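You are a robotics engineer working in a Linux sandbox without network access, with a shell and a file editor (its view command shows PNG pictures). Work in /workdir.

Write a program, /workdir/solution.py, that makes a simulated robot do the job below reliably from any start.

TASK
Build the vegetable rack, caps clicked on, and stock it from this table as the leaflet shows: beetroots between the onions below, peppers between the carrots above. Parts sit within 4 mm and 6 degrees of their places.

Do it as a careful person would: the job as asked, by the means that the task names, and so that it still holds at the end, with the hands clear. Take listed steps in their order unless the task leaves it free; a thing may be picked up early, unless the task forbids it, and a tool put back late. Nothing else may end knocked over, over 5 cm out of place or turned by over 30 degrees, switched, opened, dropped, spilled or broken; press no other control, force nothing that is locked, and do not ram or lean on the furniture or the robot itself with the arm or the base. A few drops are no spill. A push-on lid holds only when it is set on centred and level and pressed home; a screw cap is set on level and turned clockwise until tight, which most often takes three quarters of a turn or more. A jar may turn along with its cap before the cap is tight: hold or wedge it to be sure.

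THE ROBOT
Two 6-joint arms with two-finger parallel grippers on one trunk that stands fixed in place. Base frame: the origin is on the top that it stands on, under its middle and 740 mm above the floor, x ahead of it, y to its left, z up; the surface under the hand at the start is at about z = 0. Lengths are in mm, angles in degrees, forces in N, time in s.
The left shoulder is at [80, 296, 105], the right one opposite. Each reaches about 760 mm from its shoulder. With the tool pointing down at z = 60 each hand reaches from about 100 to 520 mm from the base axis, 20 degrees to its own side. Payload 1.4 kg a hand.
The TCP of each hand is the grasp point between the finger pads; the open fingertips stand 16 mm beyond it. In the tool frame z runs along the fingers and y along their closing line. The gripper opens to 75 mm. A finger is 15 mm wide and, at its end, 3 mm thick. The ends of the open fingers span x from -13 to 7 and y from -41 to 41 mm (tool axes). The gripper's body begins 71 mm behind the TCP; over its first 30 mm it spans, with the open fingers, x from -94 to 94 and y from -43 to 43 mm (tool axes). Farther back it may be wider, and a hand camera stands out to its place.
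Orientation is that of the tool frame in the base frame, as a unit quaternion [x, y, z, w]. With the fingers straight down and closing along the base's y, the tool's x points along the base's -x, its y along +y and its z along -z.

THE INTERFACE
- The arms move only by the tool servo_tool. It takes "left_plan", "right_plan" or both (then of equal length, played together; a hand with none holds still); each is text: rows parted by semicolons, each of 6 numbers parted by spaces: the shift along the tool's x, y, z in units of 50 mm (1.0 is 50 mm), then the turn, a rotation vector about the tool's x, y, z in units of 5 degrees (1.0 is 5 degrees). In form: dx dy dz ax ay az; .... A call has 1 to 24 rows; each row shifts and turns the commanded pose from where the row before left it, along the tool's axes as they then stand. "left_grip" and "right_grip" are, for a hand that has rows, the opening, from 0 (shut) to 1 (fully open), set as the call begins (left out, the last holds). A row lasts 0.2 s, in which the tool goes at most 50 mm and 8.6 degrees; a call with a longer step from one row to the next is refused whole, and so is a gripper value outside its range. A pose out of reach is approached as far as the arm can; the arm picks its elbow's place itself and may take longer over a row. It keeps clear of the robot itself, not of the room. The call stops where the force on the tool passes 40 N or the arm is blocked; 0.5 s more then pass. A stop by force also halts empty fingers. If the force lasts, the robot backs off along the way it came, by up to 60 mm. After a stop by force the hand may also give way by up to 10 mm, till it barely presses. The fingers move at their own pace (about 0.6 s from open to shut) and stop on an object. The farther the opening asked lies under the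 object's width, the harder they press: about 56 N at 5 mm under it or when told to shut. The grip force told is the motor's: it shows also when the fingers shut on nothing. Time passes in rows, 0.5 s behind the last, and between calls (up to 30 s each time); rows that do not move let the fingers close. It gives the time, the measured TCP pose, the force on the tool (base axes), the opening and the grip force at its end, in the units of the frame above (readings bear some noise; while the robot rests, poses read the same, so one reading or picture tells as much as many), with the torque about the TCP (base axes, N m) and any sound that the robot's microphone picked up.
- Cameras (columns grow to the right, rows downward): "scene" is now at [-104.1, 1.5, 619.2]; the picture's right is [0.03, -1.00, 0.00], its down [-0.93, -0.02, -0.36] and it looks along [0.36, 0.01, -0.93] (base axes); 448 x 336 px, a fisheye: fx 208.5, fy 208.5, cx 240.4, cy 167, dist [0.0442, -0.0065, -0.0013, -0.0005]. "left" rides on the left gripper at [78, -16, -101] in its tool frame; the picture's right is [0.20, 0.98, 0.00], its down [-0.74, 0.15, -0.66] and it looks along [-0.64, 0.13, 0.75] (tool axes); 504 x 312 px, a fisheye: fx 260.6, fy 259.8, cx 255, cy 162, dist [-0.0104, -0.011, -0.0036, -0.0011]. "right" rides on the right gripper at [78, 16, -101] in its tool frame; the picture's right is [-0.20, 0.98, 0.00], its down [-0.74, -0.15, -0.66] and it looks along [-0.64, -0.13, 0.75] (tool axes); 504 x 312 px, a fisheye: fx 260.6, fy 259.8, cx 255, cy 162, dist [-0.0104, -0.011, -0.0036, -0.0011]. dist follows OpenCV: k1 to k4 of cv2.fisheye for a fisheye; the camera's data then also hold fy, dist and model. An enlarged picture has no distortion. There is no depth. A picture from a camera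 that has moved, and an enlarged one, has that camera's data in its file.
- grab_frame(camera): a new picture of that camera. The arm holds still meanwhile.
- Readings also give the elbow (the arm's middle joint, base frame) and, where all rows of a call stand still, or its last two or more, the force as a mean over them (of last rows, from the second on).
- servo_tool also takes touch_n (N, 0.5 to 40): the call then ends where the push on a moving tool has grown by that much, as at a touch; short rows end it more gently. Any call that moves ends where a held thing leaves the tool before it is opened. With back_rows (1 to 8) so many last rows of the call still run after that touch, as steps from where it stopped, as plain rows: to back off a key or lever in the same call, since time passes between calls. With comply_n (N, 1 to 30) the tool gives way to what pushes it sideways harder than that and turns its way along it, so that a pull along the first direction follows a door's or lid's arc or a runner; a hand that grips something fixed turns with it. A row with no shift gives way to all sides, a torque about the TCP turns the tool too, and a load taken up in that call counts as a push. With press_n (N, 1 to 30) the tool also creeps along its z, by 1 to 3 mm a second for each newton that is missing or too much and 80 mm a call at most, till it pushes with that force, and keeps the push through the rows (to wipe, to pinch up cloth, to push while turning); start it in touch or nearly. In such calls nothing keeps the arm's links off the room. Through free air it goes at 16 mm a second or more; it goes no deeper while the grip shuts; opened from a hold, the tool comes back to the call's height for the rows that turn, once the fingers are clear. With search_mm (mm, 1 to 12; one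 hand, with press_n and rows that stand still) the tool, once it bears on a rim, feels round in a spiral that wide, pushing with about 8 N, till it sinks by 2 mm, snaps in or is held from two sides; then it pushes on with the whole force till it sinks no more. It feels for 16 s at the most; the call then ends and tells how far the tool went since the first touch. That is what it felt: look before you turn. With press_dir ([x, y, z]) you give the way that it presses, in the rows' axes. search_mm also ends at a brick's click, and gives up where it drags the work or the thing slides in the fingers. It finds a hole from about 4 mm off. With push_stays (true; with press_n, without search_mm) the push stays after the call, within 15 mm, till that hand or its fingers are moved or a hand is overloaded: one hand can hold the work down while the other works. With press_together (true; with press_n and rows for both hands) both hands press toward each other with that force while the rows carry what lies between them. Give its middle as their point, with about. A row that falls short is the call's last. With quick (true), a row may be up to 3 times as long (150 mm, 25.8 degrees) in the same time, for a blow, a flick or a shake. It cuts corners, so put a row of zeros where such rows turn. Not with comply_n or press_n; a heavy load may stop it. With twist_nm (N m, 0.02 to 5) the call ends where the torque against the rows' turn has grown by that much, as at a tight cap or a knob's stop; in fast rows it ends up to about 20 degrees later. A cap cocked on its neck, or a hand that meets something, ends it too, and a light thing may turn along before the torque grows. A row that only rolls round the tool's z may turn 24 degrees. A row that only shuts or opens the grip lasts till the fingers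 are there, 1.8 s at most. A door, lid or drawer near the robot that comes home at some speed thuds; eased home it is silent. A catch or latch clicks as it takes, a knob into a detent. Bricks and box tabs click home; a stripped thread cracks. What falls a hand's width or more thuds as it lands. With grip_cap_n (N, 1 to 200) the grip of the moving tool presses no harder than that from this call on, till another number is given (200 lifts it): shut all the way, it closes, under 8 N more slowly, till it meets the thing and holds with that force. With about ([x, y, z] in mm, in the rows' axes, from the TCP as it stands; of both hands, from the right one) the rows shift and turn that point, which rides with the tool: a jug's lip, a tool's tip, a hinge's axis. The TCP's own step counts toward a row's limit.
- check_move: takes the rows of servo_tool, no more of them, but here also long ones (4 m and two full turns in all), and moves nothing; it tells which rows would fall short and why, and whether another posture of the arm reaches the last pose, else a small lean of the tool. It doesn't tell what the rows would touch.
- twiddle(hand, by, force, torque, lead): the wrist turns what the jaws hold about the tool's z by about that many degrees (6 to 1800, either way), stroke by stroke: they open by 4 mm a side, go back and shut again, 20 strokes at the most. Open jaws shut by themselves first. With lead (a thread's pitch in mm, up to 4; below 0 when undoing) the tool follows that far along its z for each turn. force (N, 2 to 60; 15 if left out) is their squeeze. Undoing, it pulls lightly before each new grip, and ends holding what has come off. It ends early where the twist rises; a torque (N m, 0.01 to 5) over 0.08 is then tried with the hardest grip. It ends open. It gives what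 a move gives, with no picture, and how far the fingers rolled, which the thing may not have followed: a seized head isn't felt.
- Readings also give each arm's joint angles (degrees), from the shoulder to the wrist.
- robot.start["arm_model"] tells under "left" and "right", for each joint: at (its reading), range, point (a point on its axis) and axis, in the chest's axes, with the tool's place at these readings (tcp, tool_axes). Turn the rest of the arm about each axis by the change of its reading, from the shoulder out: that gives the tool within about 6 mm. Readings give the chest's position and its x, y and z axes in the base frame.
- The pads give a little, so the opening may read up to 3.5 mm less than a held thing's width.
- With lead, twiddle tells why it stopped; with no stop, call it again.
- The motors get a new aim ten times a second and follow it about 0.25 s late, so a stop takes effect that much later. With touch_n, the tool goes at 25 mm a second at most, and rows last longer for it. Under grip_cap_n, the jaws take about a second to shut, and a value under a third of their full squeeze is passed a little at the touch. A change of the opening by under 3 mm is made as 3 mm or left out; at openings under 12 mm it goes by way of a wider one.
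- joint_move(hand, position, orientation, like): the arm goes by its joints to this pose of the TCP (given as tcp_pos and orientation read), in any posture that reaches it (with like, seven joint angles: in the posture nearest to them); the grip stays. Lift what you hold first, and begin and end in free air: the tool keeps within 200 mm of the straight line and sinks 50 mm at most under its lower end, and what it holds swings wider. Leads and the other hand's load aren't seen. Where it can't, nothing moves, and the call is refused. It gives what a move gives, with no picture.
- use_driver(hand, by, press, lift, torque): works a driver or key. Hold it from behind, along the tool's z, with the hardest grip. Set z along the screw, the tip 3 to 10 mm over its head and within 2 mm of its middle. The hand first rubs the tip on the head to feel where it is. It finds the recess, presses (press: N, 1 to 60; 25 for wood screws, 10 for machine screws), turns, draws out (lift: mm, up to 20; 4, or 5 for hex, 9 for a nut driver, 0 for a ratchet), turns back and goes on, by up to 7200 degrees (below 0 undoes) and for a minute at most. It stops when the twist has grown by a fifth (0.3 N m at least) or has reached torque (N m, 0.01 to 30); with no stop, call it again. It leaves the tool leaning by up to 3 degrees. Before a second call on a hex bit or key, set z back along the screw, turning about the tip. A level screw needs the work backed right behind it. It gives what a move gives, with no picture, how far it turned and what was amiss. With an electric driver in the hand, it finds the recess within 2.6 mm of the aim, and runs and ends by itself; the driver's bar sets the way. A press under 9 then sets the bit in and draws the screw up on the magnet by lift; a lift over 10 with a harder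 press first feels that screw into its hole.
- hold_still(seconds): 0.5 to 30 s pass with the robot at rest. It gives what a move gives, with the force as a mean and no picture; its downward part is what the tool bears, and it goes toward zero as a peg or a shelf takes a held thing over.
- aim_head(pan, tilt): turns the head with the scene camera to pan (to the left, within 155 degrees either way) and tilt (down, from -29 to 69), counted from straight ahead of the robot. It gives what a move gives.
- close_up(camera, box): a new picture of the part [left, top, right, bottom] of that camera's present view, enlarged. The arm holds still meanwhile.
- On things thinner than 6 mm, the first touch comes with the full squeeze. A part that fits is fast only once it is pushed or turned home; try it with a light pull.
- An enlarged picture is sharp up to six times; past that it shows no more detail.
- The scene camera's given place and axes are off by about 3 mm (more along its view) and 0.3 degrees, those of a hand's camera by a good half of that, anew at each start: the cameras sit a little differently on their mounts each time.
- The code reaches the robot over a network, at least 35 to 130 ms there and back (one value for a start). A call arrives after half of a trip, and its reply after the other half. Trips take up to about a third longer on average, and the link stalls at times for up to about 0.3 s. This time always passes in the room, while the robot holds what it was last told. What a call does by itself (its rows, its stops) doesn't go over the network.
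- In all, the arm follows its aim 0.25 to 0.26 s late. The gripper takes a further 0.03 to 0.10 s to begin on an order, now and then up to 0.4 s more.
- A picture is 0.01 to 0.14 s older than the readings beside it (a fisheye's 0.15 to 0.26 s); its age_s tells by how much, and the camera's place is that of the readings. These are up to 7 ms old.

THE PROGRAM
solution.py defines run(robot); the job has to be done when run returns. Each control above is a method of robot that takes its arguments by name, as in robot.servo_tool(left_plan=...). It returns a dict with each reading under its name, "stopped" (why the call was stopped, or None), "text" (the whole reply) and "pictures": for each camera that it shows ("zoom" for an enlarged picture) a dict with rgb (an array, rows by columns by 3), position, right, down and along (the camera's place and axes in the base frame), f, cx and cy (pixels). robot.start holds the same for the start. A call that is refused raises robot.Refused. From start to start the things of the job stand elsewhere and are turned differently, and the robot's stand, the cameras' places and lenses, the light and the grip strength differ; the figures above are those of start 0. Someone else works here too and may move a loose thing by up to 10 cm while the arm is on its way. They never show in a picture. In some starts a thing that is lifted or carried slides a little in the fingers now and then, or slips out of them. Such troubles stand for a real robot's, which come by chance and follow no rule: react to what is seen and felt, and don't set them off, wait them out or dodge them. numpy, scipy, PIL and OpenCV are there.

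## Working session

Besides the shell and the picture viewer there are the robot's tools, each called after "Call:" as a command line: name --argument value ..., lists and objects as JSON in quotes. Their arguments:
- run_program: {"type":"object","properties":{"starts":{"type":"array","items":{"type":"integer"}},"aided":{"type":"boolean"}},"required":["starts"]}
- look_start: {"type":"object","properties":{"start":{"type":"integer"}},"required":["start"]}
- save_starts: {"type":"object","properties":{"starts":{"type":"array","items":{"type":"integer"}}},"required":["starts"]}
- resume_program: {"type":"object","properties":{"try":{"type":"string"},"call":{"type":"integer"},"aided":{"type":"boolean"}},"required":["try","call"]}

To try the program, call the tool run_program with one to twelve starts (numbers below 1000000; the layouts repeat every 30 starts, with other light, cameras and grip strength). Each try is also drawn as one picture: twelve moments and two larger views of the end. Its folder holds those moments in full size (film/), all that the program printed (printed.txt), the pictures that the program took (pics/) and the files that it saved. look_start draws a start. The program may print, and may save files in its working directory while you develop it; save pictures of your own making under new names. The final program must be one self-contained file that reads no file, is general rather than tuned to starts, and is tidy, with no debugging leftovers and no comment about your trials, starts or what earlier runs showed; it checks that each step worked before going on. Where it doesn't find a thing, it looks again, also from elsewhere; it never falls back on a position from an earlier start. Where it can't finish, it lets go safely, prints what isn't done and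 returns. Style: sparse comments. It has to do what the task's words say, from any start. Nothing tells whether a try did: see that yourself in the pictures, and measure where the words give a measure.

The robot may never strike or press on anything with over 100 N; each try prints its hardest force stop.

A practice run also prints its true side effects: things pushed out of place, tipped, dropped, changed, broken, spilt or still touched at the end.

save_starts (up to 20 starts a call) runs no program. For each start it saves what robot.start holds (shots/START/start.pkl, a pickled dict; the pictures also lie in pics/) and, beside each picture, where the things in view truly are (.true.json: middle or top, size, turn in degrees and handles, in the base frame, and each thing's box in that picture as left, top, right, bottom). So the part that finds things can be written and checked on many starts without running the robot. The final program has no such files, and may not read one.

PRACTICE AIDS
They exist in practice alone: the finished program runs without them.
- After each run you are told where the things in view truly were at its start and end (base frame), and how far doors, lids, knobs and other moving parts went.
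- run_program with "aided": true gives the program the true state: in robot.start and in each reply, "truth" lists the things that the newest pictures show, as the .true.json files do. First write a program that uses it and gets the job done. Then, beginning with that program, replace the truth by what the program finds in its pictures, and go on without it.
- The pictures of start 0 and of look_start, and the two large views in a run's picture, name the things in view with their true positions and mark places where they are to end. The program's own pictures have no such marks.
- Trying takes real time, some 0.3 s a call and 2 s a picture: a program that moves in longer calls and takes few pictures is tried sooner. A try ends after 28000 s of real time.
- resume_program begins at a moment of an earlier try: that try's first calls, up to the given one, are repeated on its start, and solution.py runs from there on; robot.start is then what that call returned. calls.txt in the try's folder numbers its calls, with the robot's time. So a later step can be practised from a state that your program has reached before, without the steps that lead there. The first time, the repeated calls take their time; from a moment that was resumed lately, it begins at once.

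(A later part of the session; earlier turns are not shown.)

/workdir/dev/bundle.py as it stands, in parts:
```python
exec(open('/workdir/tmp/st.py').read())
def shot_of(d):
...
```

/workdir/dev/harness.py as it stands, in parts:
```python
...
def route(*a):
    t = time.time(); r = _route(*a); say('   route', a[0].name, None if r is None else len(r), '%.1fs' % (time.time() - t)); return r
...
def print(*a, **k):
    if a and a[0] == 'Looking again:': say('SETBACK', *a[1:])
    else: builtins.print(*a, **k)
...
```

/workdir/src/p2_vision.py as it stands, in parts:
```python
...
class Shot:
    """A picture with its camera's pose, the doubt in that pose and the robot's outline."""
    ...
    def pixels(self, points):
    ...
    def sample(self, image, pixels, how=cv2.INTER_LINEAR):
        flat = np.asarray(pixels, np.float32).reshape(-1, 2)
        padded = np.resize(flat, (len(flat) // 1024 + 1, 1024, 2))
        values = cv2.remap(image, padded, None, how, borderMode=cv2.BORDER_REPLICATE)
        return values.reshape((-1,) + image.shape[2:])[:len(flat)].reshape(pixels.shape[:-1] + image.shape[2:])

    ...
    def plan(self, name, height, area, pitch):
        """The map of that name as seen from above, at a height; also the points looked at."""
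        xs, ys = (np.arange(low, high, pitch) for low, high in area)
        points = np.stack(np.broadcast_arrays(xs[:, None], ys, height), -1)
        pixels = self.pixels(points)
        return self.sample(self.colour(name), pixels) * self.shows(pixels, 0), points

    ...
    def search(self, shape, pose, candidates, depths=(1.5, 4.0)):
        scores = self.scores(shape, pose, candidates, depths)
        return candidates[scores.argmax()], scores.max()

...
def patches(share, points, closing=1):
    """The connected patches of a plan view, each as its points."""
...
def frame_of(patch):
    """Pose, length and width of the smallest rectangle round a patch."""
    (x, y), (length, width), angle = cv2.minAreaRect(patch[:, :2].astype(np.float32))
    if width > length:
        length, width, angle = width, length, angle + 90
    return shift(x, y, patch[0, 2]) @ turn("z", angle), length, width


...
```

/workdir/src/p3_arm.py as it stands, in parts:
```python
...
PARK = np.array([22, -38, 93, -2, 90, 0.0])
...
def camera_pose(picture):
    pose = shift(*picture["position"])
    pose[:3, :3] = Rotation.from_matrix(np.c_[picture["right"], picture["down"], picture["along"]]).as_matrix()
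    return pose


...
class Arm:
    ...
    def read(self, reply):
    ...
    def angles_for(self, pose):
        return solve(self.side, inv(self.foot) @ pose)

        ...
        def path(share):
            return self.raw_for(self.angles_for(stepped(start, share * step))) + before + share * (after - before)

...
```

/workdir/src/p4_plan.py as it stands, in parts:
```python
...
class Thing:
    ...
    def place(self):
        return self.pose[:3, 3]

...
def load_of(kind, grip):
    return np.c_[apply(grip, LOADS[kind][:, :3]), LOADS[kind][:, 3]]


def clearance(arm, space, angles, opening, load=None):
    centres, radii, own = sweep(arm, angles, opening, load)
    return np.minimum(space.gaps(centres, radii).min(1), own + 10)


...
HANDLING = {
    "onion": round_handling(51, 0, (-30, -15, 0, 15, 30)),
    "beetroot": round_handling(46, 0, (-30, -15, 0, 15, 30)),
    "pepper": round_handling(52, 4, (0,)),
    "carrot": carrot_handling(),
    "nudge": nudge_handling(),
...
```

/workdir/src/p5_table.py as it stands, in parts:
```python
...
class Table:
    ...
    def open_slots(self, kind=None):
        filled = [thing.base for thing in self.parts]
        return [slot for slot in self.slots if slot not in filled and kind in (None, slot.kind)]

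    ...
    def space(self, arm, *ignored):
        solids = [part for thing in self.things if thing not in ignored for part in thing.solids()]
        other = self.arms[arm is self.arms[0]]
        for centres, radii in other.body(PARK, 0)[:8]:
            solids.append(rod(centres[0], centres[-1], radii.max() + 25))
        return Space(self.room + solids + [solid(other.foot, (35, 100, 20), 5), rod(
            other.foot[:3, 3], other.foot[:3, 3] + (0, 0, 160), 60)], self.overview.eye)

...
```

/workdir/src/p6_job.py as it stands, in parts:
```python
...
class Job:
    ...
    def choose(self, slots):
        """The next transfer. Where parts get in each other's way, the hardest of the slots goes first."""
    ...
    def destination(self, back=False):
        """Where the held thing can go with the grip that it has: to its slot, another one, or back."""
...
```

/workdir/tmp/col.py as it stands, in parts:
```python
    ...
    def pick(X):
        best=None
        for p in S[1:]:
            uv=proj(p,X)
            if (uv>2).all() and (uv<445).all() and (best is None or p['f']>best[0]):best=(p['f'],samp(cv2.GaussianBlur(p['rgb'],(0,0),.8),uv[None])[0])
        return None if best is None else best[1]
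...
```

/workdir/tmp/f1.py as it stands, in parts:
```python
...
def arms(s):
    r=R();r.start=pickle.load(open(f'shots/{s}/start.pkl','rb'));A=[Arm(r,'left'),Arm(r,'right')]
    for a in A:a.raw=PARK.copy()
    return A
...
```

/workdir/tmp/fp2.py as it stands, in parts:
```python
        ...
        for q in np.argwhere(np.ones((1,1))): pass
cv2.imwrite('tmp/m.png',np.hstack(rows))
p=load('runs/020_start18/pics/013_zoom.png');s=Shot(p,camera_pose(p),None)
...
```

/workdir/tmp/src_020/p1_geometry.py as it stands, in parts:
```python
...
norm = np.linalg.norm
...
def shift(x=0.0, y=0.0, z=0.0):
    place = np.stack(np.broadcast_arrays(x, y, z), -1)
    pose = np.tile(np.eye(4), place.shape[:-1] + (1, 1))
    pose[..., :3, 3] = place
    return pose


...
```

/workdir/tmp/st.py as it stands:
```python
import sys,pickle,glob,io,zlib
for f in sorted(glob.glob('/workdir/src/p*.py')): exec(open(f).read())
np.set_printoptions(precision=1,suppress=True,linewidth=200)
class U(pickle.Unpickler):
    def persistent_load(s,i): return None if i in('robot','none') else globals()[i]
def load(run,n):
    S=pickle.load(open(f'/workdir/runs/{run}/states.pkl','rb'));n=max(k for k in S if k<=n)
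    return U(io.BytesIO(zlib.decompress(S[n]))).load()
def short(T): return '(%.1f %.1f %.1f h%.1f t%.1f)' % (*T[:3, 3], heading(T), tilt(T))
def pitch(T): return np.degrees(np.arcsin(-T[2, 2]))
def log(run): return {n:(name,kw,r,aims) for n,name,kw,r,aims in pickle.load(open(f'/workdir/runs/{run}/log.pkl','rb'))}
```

```bash
cd /workdir; cat >> tmp/st.py <<'E'
import json
from PIL import Image
def picture(path):
    p=json.load(open(path[:-4]+'.json'));p['rgb']=np.array(Image.open(path).convert('RGB'));return p
def overview(run,j,k=0):
    p=picture(sorted(glob.glob(f'/workdir/runs/{run}/pics/*_scene.png'))[k]);pose=camera_pose(p)
    j.table.overview=Shot(p,j.table.correction@pose,j.table.doubt);return j.table.overview
E
ls runs/021_start9/pics | head -12; cat > tmp/a.py <<'E'
exec(open('tmp/st.py').read())
ims=[]
for run in sorted(glob.glob('runs/02[012]_*')):
    run=run[5:];S=pickle.load(open(f'runs/{run}/states.pkl','rb'))
    if len(S)<2: continue
    j=load(run,sorted(S)[1]);o=overview(run,j,1)
    sh,pts=o.plan("wood", 8, ((0, 560), (-950, 300)), 4)
    F=[frame_of(p) for p in patches(sh,pts,9)]
    print(run,j.table.tray is not None,[(f[0][:2,3].round().tolist(),round(f[1]),round(f[2])) for f in F if f[1]>120])
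    if j.table.tray is None: ims.append(np.hstack([np.repeat(sh[...,None]*255,3,2),o.sample(o.rgb,o.pixels(pts))[...,::-1]]).astype(np.uint8))
cv2.imwrite('tmp/m.png',cv2.resize(np.vstack(ims),None,fx=2,fy=2))
E
python3 tmp/a.py
```

```text
000_left.json
000_left.png
000_right.json
000_right.png
000_scene.json
000_scene.png
010_scene.json
010_scene.png
011_zoom.json
011_zoom.png
012_zoom.json
012_zoom.png
020_start0 True [([341.0, -398.0], 330, 273), ([456.0, -66.0], 128, 72), ([470.0, 210.0], 176, 92)]
020_start18 True [([329.0, -258.0], 326, 269), ([348.0, 292.0], 216, 12)]
020_start2 True [([324.0, -753.0], 453, 427), ([388.0, -8.0], 391, 222), ([477.0, -382.0], 157, 88), ([544.0, -628.0], 212, 24)]
020_start23 True [([282.0, 206.0], 308, 184), ([313.0, -426.0], 350, 334), ([455.0, -80.0], 136, 106)]
021_start0 True [([341.0, -398.0], 330, 273), ([456.0, -66.0], 128, 72), ([468.0, 210.0], 176, 96)]
021_start18 True [([330.0, -258.0], 325, 269), ([350.0, 292.0], 228, 12)]
021_start2 True [([324.0, -753.0], 453, 428), ([390.0, -7.0], 391, 218), ([540.0, -626.0], 216, 32)]
021_start23 True [([282.0, 204.0], 308, 188), ([316.0, -425.0], 351, 330), ([456.0, -77.0], 142, 94)]
021_start25 True [([312.0, -269.0], 326, 274), ([456.0, 35.0], 148, 113)]
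021_start4 True [([253.0, -656.0], 325, 287), ([300.0, -19.0], 380, 207), ([490.0, -830.0], 240, 132)]
021_start5 True [([326.0, -299.0], 326, 274), ([416.0, 30.0], 128, 96)]
021_start9 False [([346.0, -566.0], 768, 420), ([429.0, -6.0], 141, 91), ([534.0, 234.0], 128, 44)]
022_start0 True [([341.0, -399.0], 330, 273), ([456.0, -66.0], 128, 72), ([468.0, 210.0], 176, 96)]
022_start2 True [([324.0, -753.0], 453, 427), ([390.0, -7.0], 391, 218), ([540.0, -626.0], 216, 32)]
022_start4 True [([252.0, -656.0], 324, 288), ([298.0, -21.0], 380, 207), ([550.0, -772.0], 124, 12)]
022_start5 True [([325.0, -299.0], 326, 274), ([426.0, 18.0], 124, 96)]
```

View /workdir/tmp/m.png

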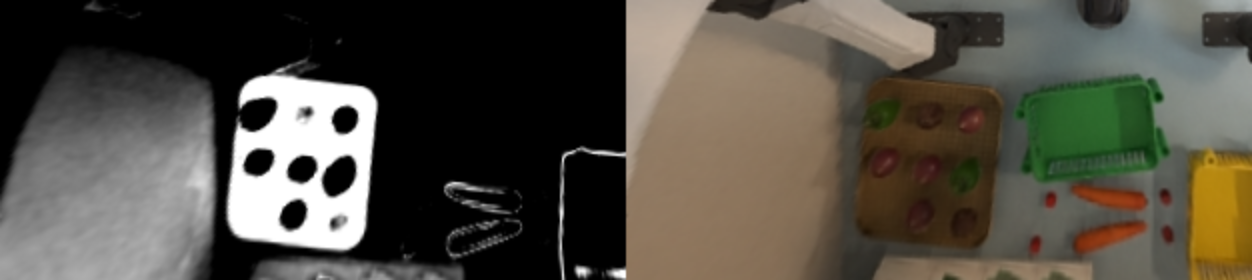

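```bash
cd /workdir; python3 - <<'E'
import re,glob
import numpy as np
for f in sorted(glob.glob('runs/02[01]_*/log.txt')):
    kind=None;out=[]
    for l in open(f):
        m=re.search(r'TAKE \w+ (\w+)',l)
        if m: kind=m.group(1);first=True
        m=re.search(r'^\[(\d+).*gauge .*grip moved \[([^\]]*)\]',l)
        if m and first:
            v=np.array(m.group(2).split(),float);first=False
            if np.linalg.norm(v[:3])>5.5 or np.linalg.norm(v[3:])>4: out.append((m.group(1),kind,v.round().astype(int).tolist()))
    print(f.split('/')[1],out)
E
grep -E "TAKE|PLACED|MEND|SETB" runs/021_start2/log.txt runs/021_start18/log.txt | grep -E "carrot|SETB" | cut -d: -f2 | cut -c1-190
```

```text
020_start0 []
020_start18 []
020_start2 []
020_start23 []
021_start0 [('127', 'carrot', [0, -6, -3, 4, 0, -2])]
021_start18 []
021_start2 [('601', 'cap', [1, 0, -4, -1, 5, 0])]
021_start23 [('683', 'carrot', [1, 3, -2, 1, -4, -2])]
021_start25 [('589', 'carrot', [4, 1, 1, 1, -5, -1]), ('710', 'pepper', [3, -5, -1, -2, -1, 0])]
021_start4 [('93', 'post', [-2, 0, 6, 0, 0, 0])]
021_start5 []
021_start9 []
[251 422s] TAKE right carrot (416.8 -354.3 13.5 h84.2 t86.0) -> (160.0 -30.0 13.5 h90.0 t86.0) SPOT cost 0.3 12.9 pitch 82 82 [  0  22 101  57  83 -84] [ 74  17 107  49  87 -16]
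[271 476s] PLACED carrot (161.6 -28.3 13.5 h90.9 t86.0) local LOOSE misfit -1.00 TRUE ([152.0, -28.0, 14.0], array([-9.6,  0.3,  0.5]), -91.0, 9)
[643 991s] TAKE right carrot (159.1 -29.5 13.5 h88.4 t86.0) -> (307.2 -342.7 142.5 h-89.8 t86.1) slot cost 2.7 6.1 pitch 71 72 [ 64  19 106  55  71 -23] [-24 -18 115  65  90  64]
[649 1006s] SETBACK the hand is held up
[658 1018s] TAKE right carrot (159.3 -30.9 13.5 h88.5 t86.0) -> (307.0 -342.6 142.6 h-89.1 t86.1) slot cost 2.7 6.1 pitch 71 72 [ 64  19 107  55  71 -23] [-24 -18 115  65  90  64]
[664 1034s] SETBACK the hand is held up
[674 1046s] TAKE right carrot (159.2 -27.3 13.5 h91.4 t86.0) -> (306.9 -342.6 142.7 h-89.5 t86.1) slot cost 2.7 6.1 pitch 71 72 [ 65  20 105  56  71 -26] [-24 -18 115  65  90  64]
[680 1062s] SETBACK the hand is held up
[691 1074s] TAKE right carrot (159.2 -27.5 13.5 h91.3 t86.0) -> (306.9 -342.6 142.7 h-89.0 t86.1) slot cost 2.7 6.1 pitch 71 72 [ 65  20 105  56  71 -25] [-24 -18 115  65  90  64]
[697 1090s] SETBACK the hand is held up
[706 1102s] TAKE right carrot (159.1 -27.4 13.5 h91.3 t86.0) -> (306.9 -342.6 142.7 h-89.4 t86.1) slot cost 2.7 6.1 pitch 71 72 [ 65  20 105  56  71 -25] [-24 -18 115  65  90  64]
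[712 1118s] SETBACK the hand is held up
[71 112s] TAKE left carrot (354.0 154.5 13.5 h90.2 t86.0) -> (340.0 210.0 13.5 h0.0 t86.0) SPOT cost 0.1 6.5 pitch 90 90 [ 16  11 117  53  90 106] [ 15  21 104  56  90  15]
[94 168s] PLACED carrot (338.7 210.6 13.5 h1.4 t86.0) local LOOSE misfit -1.00 TRUE ([335.0, 210.0, 14.0], array([-3.7, -0.6,  0.5]), -180.0, 9)
[454 709s] TAKE right carrot (475.0 84.8 13.5 h-87.0 t86.0) -> (227.6 78.8 142.7 h-72.8 t86.0) slot cost 2.3 5.2 pitch 71 71 [ 45  55  47  60  95 -50] [ 70  16  80  67  98 -40]
[476 748s] PLACED carrot (230.0 76.9 142.7 h-73.3 t86.0) local [ 0.  -1.7 -2.6] misfit 0.78 TRUE (array([-1.5, -2.6, -2.5]), 107.0, 10)
[476 748s] TAKE left carrot (378.2 211.7 13.5 h-176.4 t86.0) -> (460.0 390.0 13.5 h90.0 t86.0) SPOT cost 0.1 6.4 pitch 90 90 [ 14  21 104  56  89  18] [ -10   32   88   61   90 -100]
[482 773s] TAKE left carrot (344.9 210.8 13.5 h-171.2 t86.0) -> (400.0 390.0 13.5 h90.0 t86.0) SPOT cost 0.3 6.7 pitch 90 90 [ 14  18 108  55  89  23] [ -8  19 107  55  90 -98]
[487 786s] SETBACK the hand is held up
[501 796s] TAKE left carrot (378.4 211.8 13.5 h-177.2 t86.0) -> (400.0 390.0 13.5 h90.0 t86.0) SPOT cost 0.1 6.4 pitch 90 90 [ 14  21 104  56  89  17] [ -11   20  106   56   90 -101]
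[504 813s] TAKE left carrot (345.0 211.0 13.5 h-171.4 t86.0) -> (460.0 390.0 13.5 h90.0 t86.0) SPOT cost 0.3 6.7 pitch 90 90 [ 14  18 108  55  89  23] [ -7  31  89  61  90 -97]
[509 825s] SETBACK the hand is held up
[523 836s] TAKE left carrot (378.3 211.8 13.5 h-177.0 t86.0) -> (460.0 390.0 13.5 h90.0 t86.0) SPOT cost 0.1 6.4 pitch 90 90 [ 14  21 104  56  89  17] [ -10   32   88   61   90 -100]
[526 854s] TAKE left carrot (344.5 210.6 13.5 h-171.3 t86.0) -> (340.0 210.0 13.5 h90.0 t86.0) SPOT cost 0.3 6.9 pitch 90 90 [ 14  18 108  55  89  23] [ 26  12 115  53  89 -64]
[531 866s] SETBACK the hand is held up
[545 877s] TAKE left carrot (378.4 211.9 13.5 h-177.6 t86.0) -> (460.0 390.0 13.5 h90.0 t86.0) SPOT cost 0.1 6.4 pitch 90 90 [ 14  21 104  56  89  17] [ -10   32   88   61   90 -100]
[548 893s] TAKE left carrot (344.9 210.6 13.5 h-171.4 t86.0) -> (280.0 330.0 13.5 h90.0 t86.0) SPOT cost 0.3 6.7 pitch 90 90 [ 14  18 108  55  89  23] [  3  -7 135  53  90 -87]
[553 906s] SETBACK the hand is held up
[567 917s] TAKE left carrot (378.4 211.8 13.5 h-177.2 t86.0) -> (460.0 390.0 13.5 h90.0 t86.0) SPOT cost 0.1 6.4 pitch 90 90 [ 14  21 104  56  89  17] [ -10   32   88   61   90 -100]
[570 935s] TAKE left carrot (344.7 210.7 13.5 h-171.2 t86.0) -> (340.0 270.0 13.5 h90.0 t86.0) SPOT cost 0.3 6.8 pitch 90 90 [ 14  18 108  55  89  23] [ 15   8 121  52  89 -75]
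[575 949s] SETBACK the hand is held up
```

```bash
cd /workdir; cat > tmp/a.py <<'E'
exec(open('tmp/st.py').read())
import time
for run,n in (('021_start9',271),('021_start5',252),('021_start25',315),('021_start25',395)):
    j=load(run,n);overview(run,j,1);T=j.table
    if any(a.held for a in j.arms):
        a=j.plan.arm;slot,place=j.destination();goal=a.angles_for(shift(z=HANDLING[a.held.kind].drop)@place.tool);ld=load_of(a.held.kind,a.grip)
    else:
        w=j.choose(T.open_slots('cap'));a=w.arm;goal=a.angles_for(w.pick.hover);ld=None
    o=j.arms[a is j.arms[0]];print(run,a.name,a.angles,goal,clearance(a,T.space(a),np.array([a.angles,goal]),a.opening,ld),'other',o.angles,clearance(o,T.space(o),np.array([o.angles,PARK]),o.opening))
    for k in range(4):
        t=time.time();r=route(a,T.space(a),goal,a.opening,ld,np.random.default_rng(k));print(None if r is None else len(r),'%.1fs'%(time.time()-t),end='; ')
    print()
E
OMP_NUM_THREADS=1 python3 tmp/a.py; grep -B3 -A3 "no free way" runs/021_start9/log.txt runs/021_start25/log.txt | cut -d: -f2- | cut -c1-150 | grep -E "route|SETB"
```

```text
021_start9 left [ -7.5   3.5 112.2  36.6  80.2  -4.5] [ 44.8  20.9  58.9  78.9  67.2 -32.2] [38.4  1.6] other [ 21.8 -37.8  92.4  -1.1  89.4  -0.2] [104.8 104.1]
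3 7.2s; 3 6.8s; None 7.2s; None 7.3s; 
021_start5 left [-19.5   8.  105.8  42.7  71.3 -24. ] [ 39.   10.9  71.2  79.2  65.1 -38.8] [38.8  0. ] other [ 22.5 -37.7  93.1  -1.9  90.1   0.2] [73.7 74.5]
None 6.8s; None 7.1s; None 7.2s; None 7.1s; 
021_start25 left [  6.6 -10.9 123.5  64.1 120.1  93.6] [ 43.4  20.2  60.8  76.2  69.1 -27.6] [39.5  5.8] other [ 22.3 -38.   92.9  -1.5  90.7   0.1] [37.3 38. ]
None 7.7s; 4 2.5s; None 7.8s; None 7.9s; 
021_start25 right [ 8.2 25.6 77.1 77.7 68.4  1.8] [ 69.6  32.2  75.5  48.3 108.5  35.6] [37.7  6. ] other [ 21.2 -37.8  94.1  -2.3  89.3   0.8] [125.7 125.8]
None 3.2s; None 3.3s; None 3.1s; None 3.2s; 
runs/021_start9/log.txt-[271 436s]    route left None 10.7s
[271 436s] SETBACK no free way
runs/021_start9/log.txt-[272 447s]    route left 1 0.1s
runs/021_start25/log.txt-[315 491s]    route left None 8.9s
[315 491s] SETBACK no free way
runs/021_start25/log.txt-[316 501s]    route left 1 0.1s
runs/021_start25/log.txt-[395 643s]    route right None 4.4s
[395 643s] SETBACK no free way
runs/021_start25/log.txt-[395 643s]    route right 1 0.0s
```

```bash
cd /workdir && wc -l src/*.py dev/*.py && cat src/p1_geometry.py && cat src/p2_vision.py
```

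```text
   112 src/p1_geometry.py
   393 src/p2_vision.py
   302 src/p3_arm.py
   336 src/p4_plan.py
   357 src/p5_table.py
   485 src/p6_job.py
    70 dev/bundle.py
    19 dev/e1.py
    38 dev/e2.py
    21 dev/e3.py
    32 dev/e4.py
    11 dev/e5.py
   143 dev/fit0.py
     3 dev/full.py
   128 dev/harness.py
    94 dev/lib0.py
     8 dev/mix.py
    54 dev/offline.py
     5 dev/rack.py
     4 dev/resume.py
    46 dev/shapes.py
     3 dev/state.py
     5 dev/t1.py
     7 dev/t2.py
    12 dev/t3.py
    23 dev/t4.py
    23 dev/t5.py
  2734 total
"""Builds the vegetable rack and stocks it as the leaflet shows.

Lengths are in mm and angles in degrees. A pose is a 4 x 4 matrix, and a step
is a shift followed by a rotation vector, both along the world's axes.
"""
import contextlib
import copy
import itertools

import cv2
import numpy as np
from scipy.optimize import linear_sum_assignment
from scipy.sparse.csgraph import dijkstra
from scipy.spatial.transform import Rotation

norm = np.linalg.norm


class Setback(Exception):
    """A step did not work out; the table has to be looked at again."""


# ---------------------------------------------------------------- geometry

def shift(x=0.0, y=0.0, z=0.0):
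    place = np.stack(np.broadcast_arrays(x, y, z), -1)
    pose = np.tile(np.eye(4), place.shape[:-1] + (1, 1))
    pose[..., :3, 3] = place
    return pose


def turn(axis, angle):
    i, j = {"x": (1, 2), "y": (2, 0), "z": (0, 1)}[axis]
    angle = np.radians(angle)
    pose = np.tile(np.eye(4), np.shape(angle) + (1, 1))
    pose[..., i, i] = pose[..., j, j] = np.cos(angle)
    pose[..., j, i] = np.sin(angle)
    pose[..., i, j] = -np.sin(angle)
    return pose


def inv(pose):
    return np.linalg.inv(pose)


def apply(pose, points):
    return np.asarray(points) @ np.swapaxes(pose[..., :3, :3], -1, -2) + pose[..., None, :3, 3]


def unit(vectors):
    return vectors / (norm(vectors, axis=-1, keepdims=True) + 1e-12)


def stepped(pose, step):
    step = np.asarray(step, float)
    spin = Rotation.from_rotvec(step[..., 3:].reshape(-1, 3), degrees=True).as_matrix()
    result = shift(*np.moveaxis(pose[..., :3, 3] + step[..., :3], -1, 0))
    result[..., :3, :3] = spin.reshape(step.shape[:-1] + (3, 3)) @ pose[..., :3, :3]
    return result


def step_between(a, b):
    spin = b[..., :3, :3] @ np.swapaxes(a[..., :3, :3], -1, -2)
    angles = Rotation.from_matrix(spin.reshape(-1, 3, 3)).as_rotvec(degrees=True)
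    return np.concatenate([b[..., :3, 3] - a[..., :3, 3], angles.reshape(spin.shape[:-1])], -1)


def distance(a, b):
    return norm(a[..., :3, 3] - b[..., :3, 3], axis=-1)


def tilt(pose):
    return np.degrees(np.arccos(np.clip(pose[..., 2, 2], -1, 1)))


def heading(pose):
    return np.degrees(np.arctan2(pose[..., 1, 0], pose[..., 0, 0]))


def levelled(pose, height):
    return shift(pose[0, 3], pose[1, 3], height) @ turn("z", heading(pose))


def grid(*axes):
    return np.array(list(itertools.product(*axes)), float)


def span(reach, pitch):
    count = int(reach / pitch)
    return pitch * np.arange(-count, count + 1)


def spread(frame, sigmas):
    """Covariance of a step, from sigmas along and about the axes of frame."""
    gain = np.kron(np.eye(2), frame[:3, :3]) * sigmas
    return gain @ gain.T


def carried(cover, source, target):
    """The covariance of a step of source, as it shows at target."""
    gain = np.eye(6)
    gain[:3, 3:] = np.radians(np.cross(np.eye(3), target[:3, 3] - source[:3, 3]).T)
    return gain @ cover @ gain.T


def slopes(function, at, size=0.01):
    """Derivative of a pose with respect to each of its parameters, as steps."""
    return step_between(function(at), function(at + size * np.eye(len(at)))).T / size


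def ramp(value, zero, one):
    return np.clip((value - zero) / (one - zero), 0, 1)


# ------------------------------------------------------------------ shapes

class Shape:
    """A thing as a union of convex parts, true to rough mm; edges mislead inside a box of half size blurred."""

    def __init__(self, colour, parts, rough=0.1, blurred=(0, 0, 0)):
        self.colour, self.rough, self.blurred = colour, rough, blurred
        self.points = np.vstack(parts)
        self.cuts = np.cumsum([0] + [len(part) for part in parts])


def ring(radius, z, centre=(0, 0), count=32):
    angle = np.arange(count) * 2 * np.pi / count
    return np.c_[centre[0] + radius * np.cos(angle), centre[1] + radius * np.sin(angle), np.full(count, z)]


def turned(profile, centre=(0, 0)):
    return np.vstack([ring(radius, z, centre) for z, radius in profile])


def ball(radius, height, middle):
    angle = np.radians(np.arange(-82.5, 90, 15))
    return turned(zip(middle + height / 2 * np.sin(angle), radius * np.cos(angle)))


def bars(length, width, low, high, count=8):
    ends = np.linspace(-length / 2, length / 2, count + 1)
    return [grid(pair, (-width / 2, width / 2), (low, high)) for pair in zip(ends, ends[1:])]


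def basket_wall(z, out):
    """Half length, half width and corner radius of a basket's wall."""
    grown = 0.099 * z + out
    return 107.5 + grown, 72.7 + grown, 10.7 + grown


def rounded_loop(a, b, radius, z):
    pieces = []
    for k, sign in enumerate(((1, 1), (-1, 1), (-1, -1), (1, -1))):
        angle = np.radians(90 * k + np.linspace(0, 90, 6))
        arc = np.multiply(sign, (a - radius, b - radius)) + radius * np.c_[np.cos(angle), np.sin(angle)]
        following = arc[-1] * ((1, -1) if k % 2 else (-1, 1))
        pieces += [arc, np.linspace(arc[-1], following, 9 if k % 2 else 13)[1:-1]]
    loop = np.vstack(pieces)
    return np.c_[loop, np.full(len(loop), z)]


def basket_shape(colour, lug_radius, lug_foot):
    half, low, high = 0.92, 14.45, 47.8
    parts = []

    def band(loops, indices=None):
        for i in indices or range(len(loops[0])):
            parts.append(np.array([loop[j] for loop in loops for j in (i - 1, i)]))

    def wall(z, out):
        return rounded_loop(*basket_wall(z, out), z)

    parts.append(np.vstack([wall(0, 0), wall(3, 0)]))
    band([wall(0, 0), wall(0, -2 * half), wall(low, half), wall(low, -half)])
    band([wall(z, out) for z in (high, 59.8) for out in (-half, half)])
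    band([rounded_loop(114.8 + x, 79.9 + x, 18 + x, 59.8 + y) for x, y, _ in ring(2.1, 0, count=12)])
    slots = ((15, 12.55, 6.28), (10, 11.83, 5.7))
    for side in range(4):
        (count, pitch, width), other = slots[side % 2], slots[1 - side % 2]
        first = (1 - count) / 2 * pitch - width / 2
        faces = []
        for z, out in itertools.product((low, high), (-half, half)):
            a, b, radius = basket_wall(z, out)
            a, b = (b, a) if side % 2 else (a, b)
            angle = np.radians(np.linspace(180, 90, 4))
            line = [(-a, (other[0] - 1) / 2 * other[1] + other[2] / 2)]
            line += list(np.c_[radius - a + radius * np.cos(angle), b - radius + radius * np.sin(angle)])
            line += [(first + k * pitch + e, b) for k in range(count) for e in (0, width)]
            faces.append(apply(turn("z", 90 * side), np.c_[line, np.full(len(line), z)]))
        band(faces, [*range(1, 6), *range(7, len(faces[0]), 2)])
    for x, y in LUGS:
        parts.append(turned([(lug_foot, lug_radius), (RIM, lug_radius)], (x, y)))
        parts.append(grid((x, np.sign(x) * 113), (y - 1.5, y + 1.5), (lug_foot + 2, RIM - 2)))
    return Shape(colour, parts, blurred=(112, 80, 12))


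LUGS = grid((-126.5, 126.5), (-50, 50))
RIM, FLOOR, RING_FOOT = 62.0, 3.0, 43.8
POST_LENGTH, SHOULDER = 190.0, 160.0
HOLDER_PLACES, HOLDER_FLOOR = (-90, -30, 30, 90), 6.0


def basket_screens():
    """A basket's floor and walls, each as a plane's normal and offset and as the corners of what it hides."""
    screens = [((0, 0, 1), 0, rounded_loop(*basket_wall(0, 1), 0))]
    for side in range(4):
        (a, b), (c, d) = (basket_wall(z, out)[:2][::1 - 2 * (side % 2)] for z, out in ((0, 1), (RIM, 3)))
        corners = np.vstack([grid((-a, a), (b, b - 3), [0]), grid((-c, c), (d, d - 6), [RIM + 1])])
        screens.append((turn("z", 90 * side)[:3, 1], d - 3, apply(turn("z", 90 * side), corners)))
    return screens


SCREENS = basket_screens()
LUG_HULLS = {kind: np.array([turned([(foot, 13), (RIM, 13)], lug) for lug in LUGS])
             for kind, foot in (("green", 0), ("yellow", RING_FOOT))}
SHAPES = {
    "green": basket_shape("green", 11.5, 0.0),
    "yellow": basket_shape("yellow", 12.0, RING_FOOT),
    "holder": Shape("wood", bars(240, 64, 0, 5) + bars(231, 40, 0, 35.5)),
    "post": Shape("white", [turned([(z, 7.5), (z + 20, 7.5)]) for z in range(0, 160, 20)]
                  + [turned([(SHOULDER, 4.8), (186, 4.8), (POST_LENGTH, 2.4)])], 0.25),
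    "cap": Shape("ruddy", [turned([(0, 10.7), (14, 10.8), (18, 10)])], 0.3),
    "onion": Shape("purple", [ball(25, 45, -2)], 0.8),
    "beetroot": Shape("purple", [ball(23, 43, -1.5)], 1.0),
    "pepper": Shape("pepper", [turned([(-37, 12), (-30, 19), (-12, 24), (8, 26), (18, 24), (25, 16)])], 1.2),
    "carrot": Shape("orange", [turned([(-72, 3), (-66, 6.5), (-30, 10.5), (10, 13.5), (50, 15.5), (66, 14.5),
                                       (72, 8)])], 1.0),
}


# ------------------------------------------------------------------ vision

# Limits (from 0 to 1, from 1 to 0) on magenta = log(rb / gg) and warmth = log(r / b) / 2.
COLOURS = {
    "green": {"magenta": (-9, -8, -0.8, -0.3), "warmth": (-9, -8, 0.15, 0.35)},
    "yellow": {"magenta": (-9, -8, -0.8, -0.4), "warmth": (0.3, 0.55, 8, 9), "redness": (-0.05, 0.1, 8, 9)},
    "pepper": {"magenta": (-9, -8, -0.65, -0.4), "warmth": (0.1, 0.22, 8, 9), "redness": (-9, -8, 0.03, 0.15)},
    "orange": {"magenta": (-0.8, -0.55, 0.3, 0.6), "warmth": (0.5, 0.65, 8, 9)},
    "red": {"magenta": (0.45, 0.8, 8, 9), "warmth": (0.3, 0.5, 8, 9)},
    "ruddy": {"redness": (0.1, 0.25, 8, 9), "magenta": (-0.05, 0.15, 8, 9)},
    "purple": {"magenta": (-0.14, -0.02, 8, 9), "warmth": (0.12, 0.24, 0.62, 0.75)},
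    "dusky": {"magenta": (-0.65, -0.4, 8, 9), "redness": (-0.12, 0.05, 8, 9), "warmth": (0.08, 0.2, 0.62, 0.75)},
    "wood": {"magenta": (-0.55, -0.4, 0.03, 0.15), "warmth": (0.14, 0.24, 0.62, 0.75)},
    "white": {"magenta": (-0.6, -0.35, 0.05, 0.2), "warmth": (-0.12, -0.04, 0.3, 0.4), "light": (50, 70, 998, 999)},
}
FAINT = ("white", "ruddy")  # Edges of these colours are told by contrast.
SCATTER = np.random.default_rng(0).normal(size=(2000, 6)) * np.linspace(0, 1, 2000)[:, None] ** 0.2


class Shot:
    """A picture with its camera's pose, the doubt in that pose and the robot's outline."""

    def __init__(self, picture, pose, doubt):
        self.rgb = picture["rgb"].astype(np.float32)
        self.size = np.array(self.rgb.shape[1::-1])
        self.focal = np.array([picture["f"], picture.get("fy", picture["f"])])
        self.centre = np.array([picture["cx"], picture["cy"]]) - 0.5
        self.bend = picture["dist"] if picture.get("model") == "fisheye" else None
        self.pose, self.doubt = pose, doubt
        self.hidden = np.zeros(self.rgb.shape[:2], np.uint8)
        smooth = cv2.GaussianBlur(self.rgb, (0, 0), 0.7)
        r, g, b = np.moveaxis(np.log(smooth + 6), -1, 0)
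        self.maps = {"magenta": r + b - 2 * g, "warmth": (r - b) / 2, "redness": r - g, "light": smooth.max(-1)}

    @property
    def eye(self):
        return self.pose[:3, 3]

    def colour(self, name):
        if name not in self.maps:
            self.maps[name] = np.min([np.minimum(ramp(self.maps[key], a, b), ramp(self.maps[key], d, c))
                                      for key, (a, b, c, d) in COLOURS[name].items()], 0)
        return self.maps[name]

    def pixels(self, points):
        local = (points - self.eye) @ self.pose[:3, :3]
        flat, depth = local[..., :2], local[..., 2:]
        if self.bend is None:
            return self.centre + self.focal * flat / np.maximum(depth, 1)
        radius = norm(flat, axis=-1, keepdims=True) + 1e-9
        angle = np.minimum(np.arctan2(radius, depth), 1.5)
        angle = angle * np.polyval([*self.bend[::-1], 1], angle ** 2)
        return self.centre + self.focal * flat * angle / radius

    def sample(self, image, pixels, how=cv2.INTER_LINEAR):
        flat = np.asarray(pixels, np.float32).reshape(-1, 2)
        padded = np.resize(flat, (len(flat) // 1024 + 1, 1024, 2))
        values = cv2.remap(image, padded, None, how, borderMode=cv2.BORDER_REPLICATE)
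        return values.reshape((-1,) + image.shape[2:])[:len(flat)].reshape(pixels.shape[:-1] + image.shape[2:])

    def shows(self, pixels, border=3):
        inside = ((pixels >= border) & (pixels < self.size - 1 - border)).all(-1)
        return inside & (self.sample(self.hidden, pixels, cv2.INTER_NEAREST) == 0)

    def without(self, parts):
        """The same picture, with what the convex parts cover counted as unseen."""
        shot = copy.copy(self)
        shot.hidden = self.hidden.copy()
        for part in parts:
            front = part[(part - self.eye) @ self.pose[:3, 2] > 12]
            if len(front) > 2:
                corners = np.clip(self.pixels(front), -20000, 20000).astype(np.int32)
                cv2.fillConvexPoly(shot.hidden, cv2.convexHull(corners), 1)
        return shot

    def tinted(self, region):
        """The same picture, allowing for the green light on purple things within a convex region."""
        shot = copy.copy(self)
        inside = self.without([region]).hidden > self.hidden
        shot.maps = {**self.maps, "purple": np.where(inside, self.colour("dusky"), self.colour("purple"))}
        return shot

    def seen_share(self, shape, pose):
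        return self.shows(self.pixels(apply(pose, shape.points))).mean()

    def box(self, points, margin):
        """A square part of the picture round points, for an enlarged picture."""
        pixels = np.clip(self.pixels(points), 0, self.size)
        low, high = pixels.min(0), pixels.max(0)
        size = np.minimum(max((high - low).max() + 2 * margin, self.size[0] / 6), self.size)
        corner = np.clip((low + high - size) / 2, 0, self.size - size)
        return [int(value) for value in (*corner, *(corner + size))]

    def plan(self, name, height, area, pitch):
        """The map of that name as seen from above, at a height; also the points looked at."""
        xs, ys = (np.arange(low, high, pitch) for low, high in area)
        points = np.stack(np.broadcast_arrays(xs[:, None], ys, height), -1)
        pixels = self.pixels(points)
        return self.sample(self.colour(name), pixels) * self.shows(pixels, 0), points

    def outline(self, shape, pose, gap=1.4, pitch=4.0):
        """Points of the shape's silhouette that have gap pixels free outside, with pixels and normals."""
        pixels = np.clip(self.pixels(apply(pose, shape.points)), -2500, 2500).astype(np.float32)
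        fine = np.round((pixels * 3 + 1) * 16).astype(np.int32)
        mask = np.zeros(self.size[::-1] * 3, np.uint8)
        edges = []
        for first, last in zip(shape.cuts, shape.cuts[1:]):
            hull = first + cv2.convexHull(pixels[first:last], returnPoints=False)[:, 0]
            cv2.fillConvexPoly(mask, fine[hull], 1, 8, 4)
            edges.append(np.c_[hull, np.append(hull[1:], hull[0])])
        a, b = np.vstack(edges).T
        along = pixels[b] - pixels[a]
        length = norm(along, axis=1)
        run = np.cumsum(length)
        marks = np.arange(pitch / 2, run[-1], pitch)
        k = np.searchsorted(run, marks)
        share = ((run[k] - marks) / length[k])[:, None]
        points = shape.points[a[k]] * share + shape.points[b[k]] * (1 - share)
        normals = unit(along[k, ::-1] * (1, -1))
        spots = self.pixels(apply(pose, points))
        probes = spots[:, None] + np.r_[-1.4, np.linspace(0.6, gap, 6)][:, None] * normals[:, None]
        covered = self.sample(mask, probes * 3 + 1, cv2.INTER_NEAREST) > 0
        good = covered[:, 0] & ~covered[:, 1:].any(1) & self.shows(spots) & self.shows(probes[:, 0])
        good &= (np.abs(points) >= shape.blurred).any(1)
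        return points[good], spots[good], normals[good]

    def edges(self, colour, spots, normals, reach):
        """Where the edge lies along each normal, to a fraction of a pixel, and whether it is clear."""
        offsets = np.arange(-reach - 2, reach + 2.1, 0.5)
        lines = spots[:, None] + offsets[:, None] * normals[:, None]
        inner = np.r_[np.ones(4), np.zeros(5)][None].astype(np.float32) / 4
        drop = inner - inner[:, ::-1]
        share = self.sample(self.colour(colour), lines)
        if colour in FAINT:
            contrast = norm(cv2.filter2D(self.sample(self.rgb, lines), -1, drop), axis=-1)
            strength = cv2.filter2D(share, -1, inner) * contrast / (contrast + 9)
        else:
            strength = cv2.filter2D(share, -1, drop)
        strength, offsets = strength[:, 4:-4], offsets[4:-4]
        best = np.argmax(strength * (1 - 0.3 * np.abs(offsets) / reach), 1)
        found = spots + offsets[best, None] * normals
        near = np.arange(-2, 2.1, 0.25)
        rgb = self.sample(self.rgb, found[:, None] + near[:, None] * normals[:, None], cv2.INTER_CUBIC)
        if colour not in FAINT:
            rgb = rgb - 0.7 * rgb.mean(-1, keepdims=True)
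        across = rgb[:, -3:].mean(1) - rgb[:, :3].mean(1)
        slope = np.maximum(np.einsum("ijk,ik->ij", np.diff(rgb, axis=1), across), 0) ** 2
        found = found + (slope @ (near[1:] - 0.125) / (slope.sum(1) + 1e-9))[:, None] * normals
        return found, strength[np.arange(len(best)), best] > 0.45

    def scores(self, shape, pose, candidates, depths=(1.5, 4.0)):
        """How well the silhouette fits the picture at each of the candidate poses near pose."""
        points, spots, normals = self.outline(shape, pose, gap=8, pitch=3)
        if len(points) < 12:
            return np.zeros(len(candidates))
        keep = np.linspace(0, len(points) - 1, min(len(points), 90)).astype(int)
        points, normals = points[keep], normals[keep]
        zoom = self.focal[0] / distance(self.pose, pose)
        spots = self.pixels(apply(candidates, points))
        image, total, count = self.colour(shape.colour), 0, 0
        for depth in depths:
            inner, outer = (spots + sign * max(depth * zoom, 1) * normals for sign in (-1, 1))
            if shape.colour in FAINT:
                contrast = norm(self.sample(self.rgb, inner) - self.sample(self.rgb, outer), axis=-1)
                value = self.sample(image, inner) * contrast / (contrast + 9)
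            else:
                value = self.sample(image, inner) - 0.7 * self.sample(image, outer)
            seen = self.shows(inner) & self.shows(outer)
            for basket in {"green", "yellow"} - {shape.colour}:
                seen &= self.sample(self.colour(basket), inner) < 0.9
            total, count = total + (value * seen).sum(1), count + seen.sum(1)
        return total / np.maximum(count, 0.7 * len(depths) * len(points))

    def search(self, shape, pose, candidates, depths=(1.5, 4.0)):
        scores = self.scores(shape, pose, candidates, depths)
        return candidates[scores.argmax()], scores.max()

    def fit(self, shape, pose, cover, start=None, reaches=(6, 4, 3, 2, 2)):
        """Updates a pose and its covariance by the silhouette's edges; also tells the share that matched."""
        prior = inv(cover)
        nudges = np.vstack([np.zeros(6), 0.01 * np.eye(6)])
        now, swell = pose if start is None else start, np.zeros(3)
        slack = max(0.6, shape.rough * self.focal[0] / distance(self.pose, pose))
        for reach in np.maximum(reaches, round(3 * slack)):
            points, spots, normals = self.outline(shape, now, gap=1.4 if reach <= 3 else 2.5 * reach)
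            if len(points) < 12:
                return pose, cover, 0.0
            found, clear = self.edges(shape.colour, spots, normals, reach)
            # All edges may seem a little too far out, more so at one end: three more unknowns.
            sides = (spots - spots.mean(0)) / np.ptp(spots, axis=0).max()
            ways = slack * np.c_[np.full(len(spots), 0.45 + 1.5 * shape.rough), 1.2 * sides].T
            for _ in range(3):
                misses = ((self.pixels(apply(stepped(now, nudges), points)) - found) * normals).sum(-1)
                rates, misses = np.vstack([(misses[1:] - misses[0]) / 0.01, ways]), misses[0] + swell @ ways
                weights = clear / (1 + (misses / max(slack, reach / 4)) ** 2)
                weights *= min(1, 60 / (weights.sum() + 1e-9)) / slack ** 2
                info = (rates * weights) @ rates.T + np.diag([0] * 6 + [1] * 3)
                pull = rates @ (weights * misses) + np.r_[prior @ step_between(pose, now), swell]
                change = -np.linalg.solve(info + np.pad(prior, (0, 3)), pull)
                now, swell = stepped(now, change[:6]), swell + change[6:]
        matched = (clear & (np.abs(misses) < 2 * slack)).sum() / max(len(points), 30)
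        info = info[:6, :6] - info[:6, 6:] @ np.linalg.solve(info[6:, 6:], info[6:, :6])
        doubt = carried(self.doubt, self.pose, now) + np.diag([shape.rough ** 2 / 4] * 3 + [0] * 3)
        blur = inv(np.eye(6) + info @ doubt)
        cover = inv(prior + blur @ info)
        return stepped(pose, cover @ blur @ (info + prior) @ step_between(pose, now)), cover, matched

    def locate(self, shape, pose, cover):
        """Searches as far as cover allows, then fits."""
        root = np.linalg.cholesky(cover + carried(self.doubt, self.pose, pose))
        start, size = pose, np.ptp(shape.points, axis=0).min()
        for scale, depth in ((1.4, min(size / 4, 8)), (0.35, 4)):
            start, _ = self.search(shape, start, stepped(start, scale * SCATTER @ root.T), (depth / 2.5, depth))
        return self.fit(shape, pose, cover, start)


def patches(share, points, closing=1):
    """The connected patches of a plan view, each as its points."""
    kernel = cv2.getStructuringElement(cv2.MORPH_ELLIPSE, (2 * closing + 1,) * 2)
    mask = cv2.morphologyEx((share > 0.5).astype(np.uint8), cv2.MORPH_CLOSE, kernel)
    mask = cv2.morphologyEx(mask, cv2.MORPH_OPEN, np.ones((3, 3), np.uint8))
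    count, labels, stats, _ = cv2.connectedComponentsWithStats(mask)
    return [points[labels == k] for k in range(1, count) if stats[k, cv2.CC_STAT_AREA] > 20]


def frame_of(patch):
    """Pose, length and width of the smallest rectangle round a patch."""
    (x, y), (length, width), angle = cv2.minAreaRect(patch[:, :2].astype(np.float32))
    if width > length:
        length, width, angle = width, length, angle + 90
    return shift(x, y, patch[0, 2]) @ turn("z", angle), length, width


# How each loose thing may rest: its pose over the surface, and the height at which it looks widest.
RESTS = {
    "onion": [(shift(z=25), 25)],
    "beetroot": [(shift(z=23), 23)],
    "pepper": [(shift(z=38), 35)],
    "carrot": [(shift(z=13.5) @ turn("y", 86), 14)],
    "cap": [(shift(), 9)],
}
RED_OF_CAP = Shape("red", [turned([(0, 10.3), (17.5, 10.4)])])


def detect(shot, kind, floor, area):
    """Poses and scores of the things of a kind that rest at the height floor."""
    shape, found = RED_OF_CAP if kind == "cap" else SHAPES[kind], []
    size = np.ptp(shape.points, axis=0)
    for rest, middle in RESTS[kind]:
        for patch in patches(*shot.plan(shape.colour, floor + middle, area, 2), 2):
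            if not 0.2 < 4 * len(patch) / (size[0] * size[2]) < 16:
                continue
            centre = shift(*patch.mean(0)[:2], floor)
            if tilt(rest) < 45:
                places = np.unique((patch[:, None, :2] + grid((-4, 4), (-4, 4))).reshape(-1, 2), axis=0)
                places = places[::len(places) // 2500 + 1]
                trials = [(centre @ rest, shift(places[:, 0], places[:, 1], floor) @ rest)]
            else:
                steps = grid(span(12, 2), span(12, 2), [0], [0], [0], span(9, 3))
                axis = np.linalg.eigh(np.cov(patch[:, :2].T))[1][:, 1]
                along = np.degrees(np.arctan2(axis[1], axis[0]))
                poses = [centre @ turn("z", along + flip) @ rest for flip in (0, 180)]
                trials = [(pose, stepped(pose, steps)) for pose in poses]
            poses = np.vstack([candidates for _, candidates in trials])
            scores = np.concatenate([shot.scores(shape, *trial, (1.5, 4, size[0] / 4)) for trial in trials])
            while scores.max() > 0.45:
                best = scores.argmax()
                found.append((poses[best], scores[best]))
                scores[distance(poses, poses[best]) < max(size[0], 0.4 * size[2])] = 0
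    return found


def purple_kind(shot, pose):
    spots = shot.pixels(pose[:3, 3] + grid(*[span(12, 6)] * 3))
    return "onion" if np.median(shot.sample(shot.maps["magenta"], spots)) > 0.25 else "beetroot"
```

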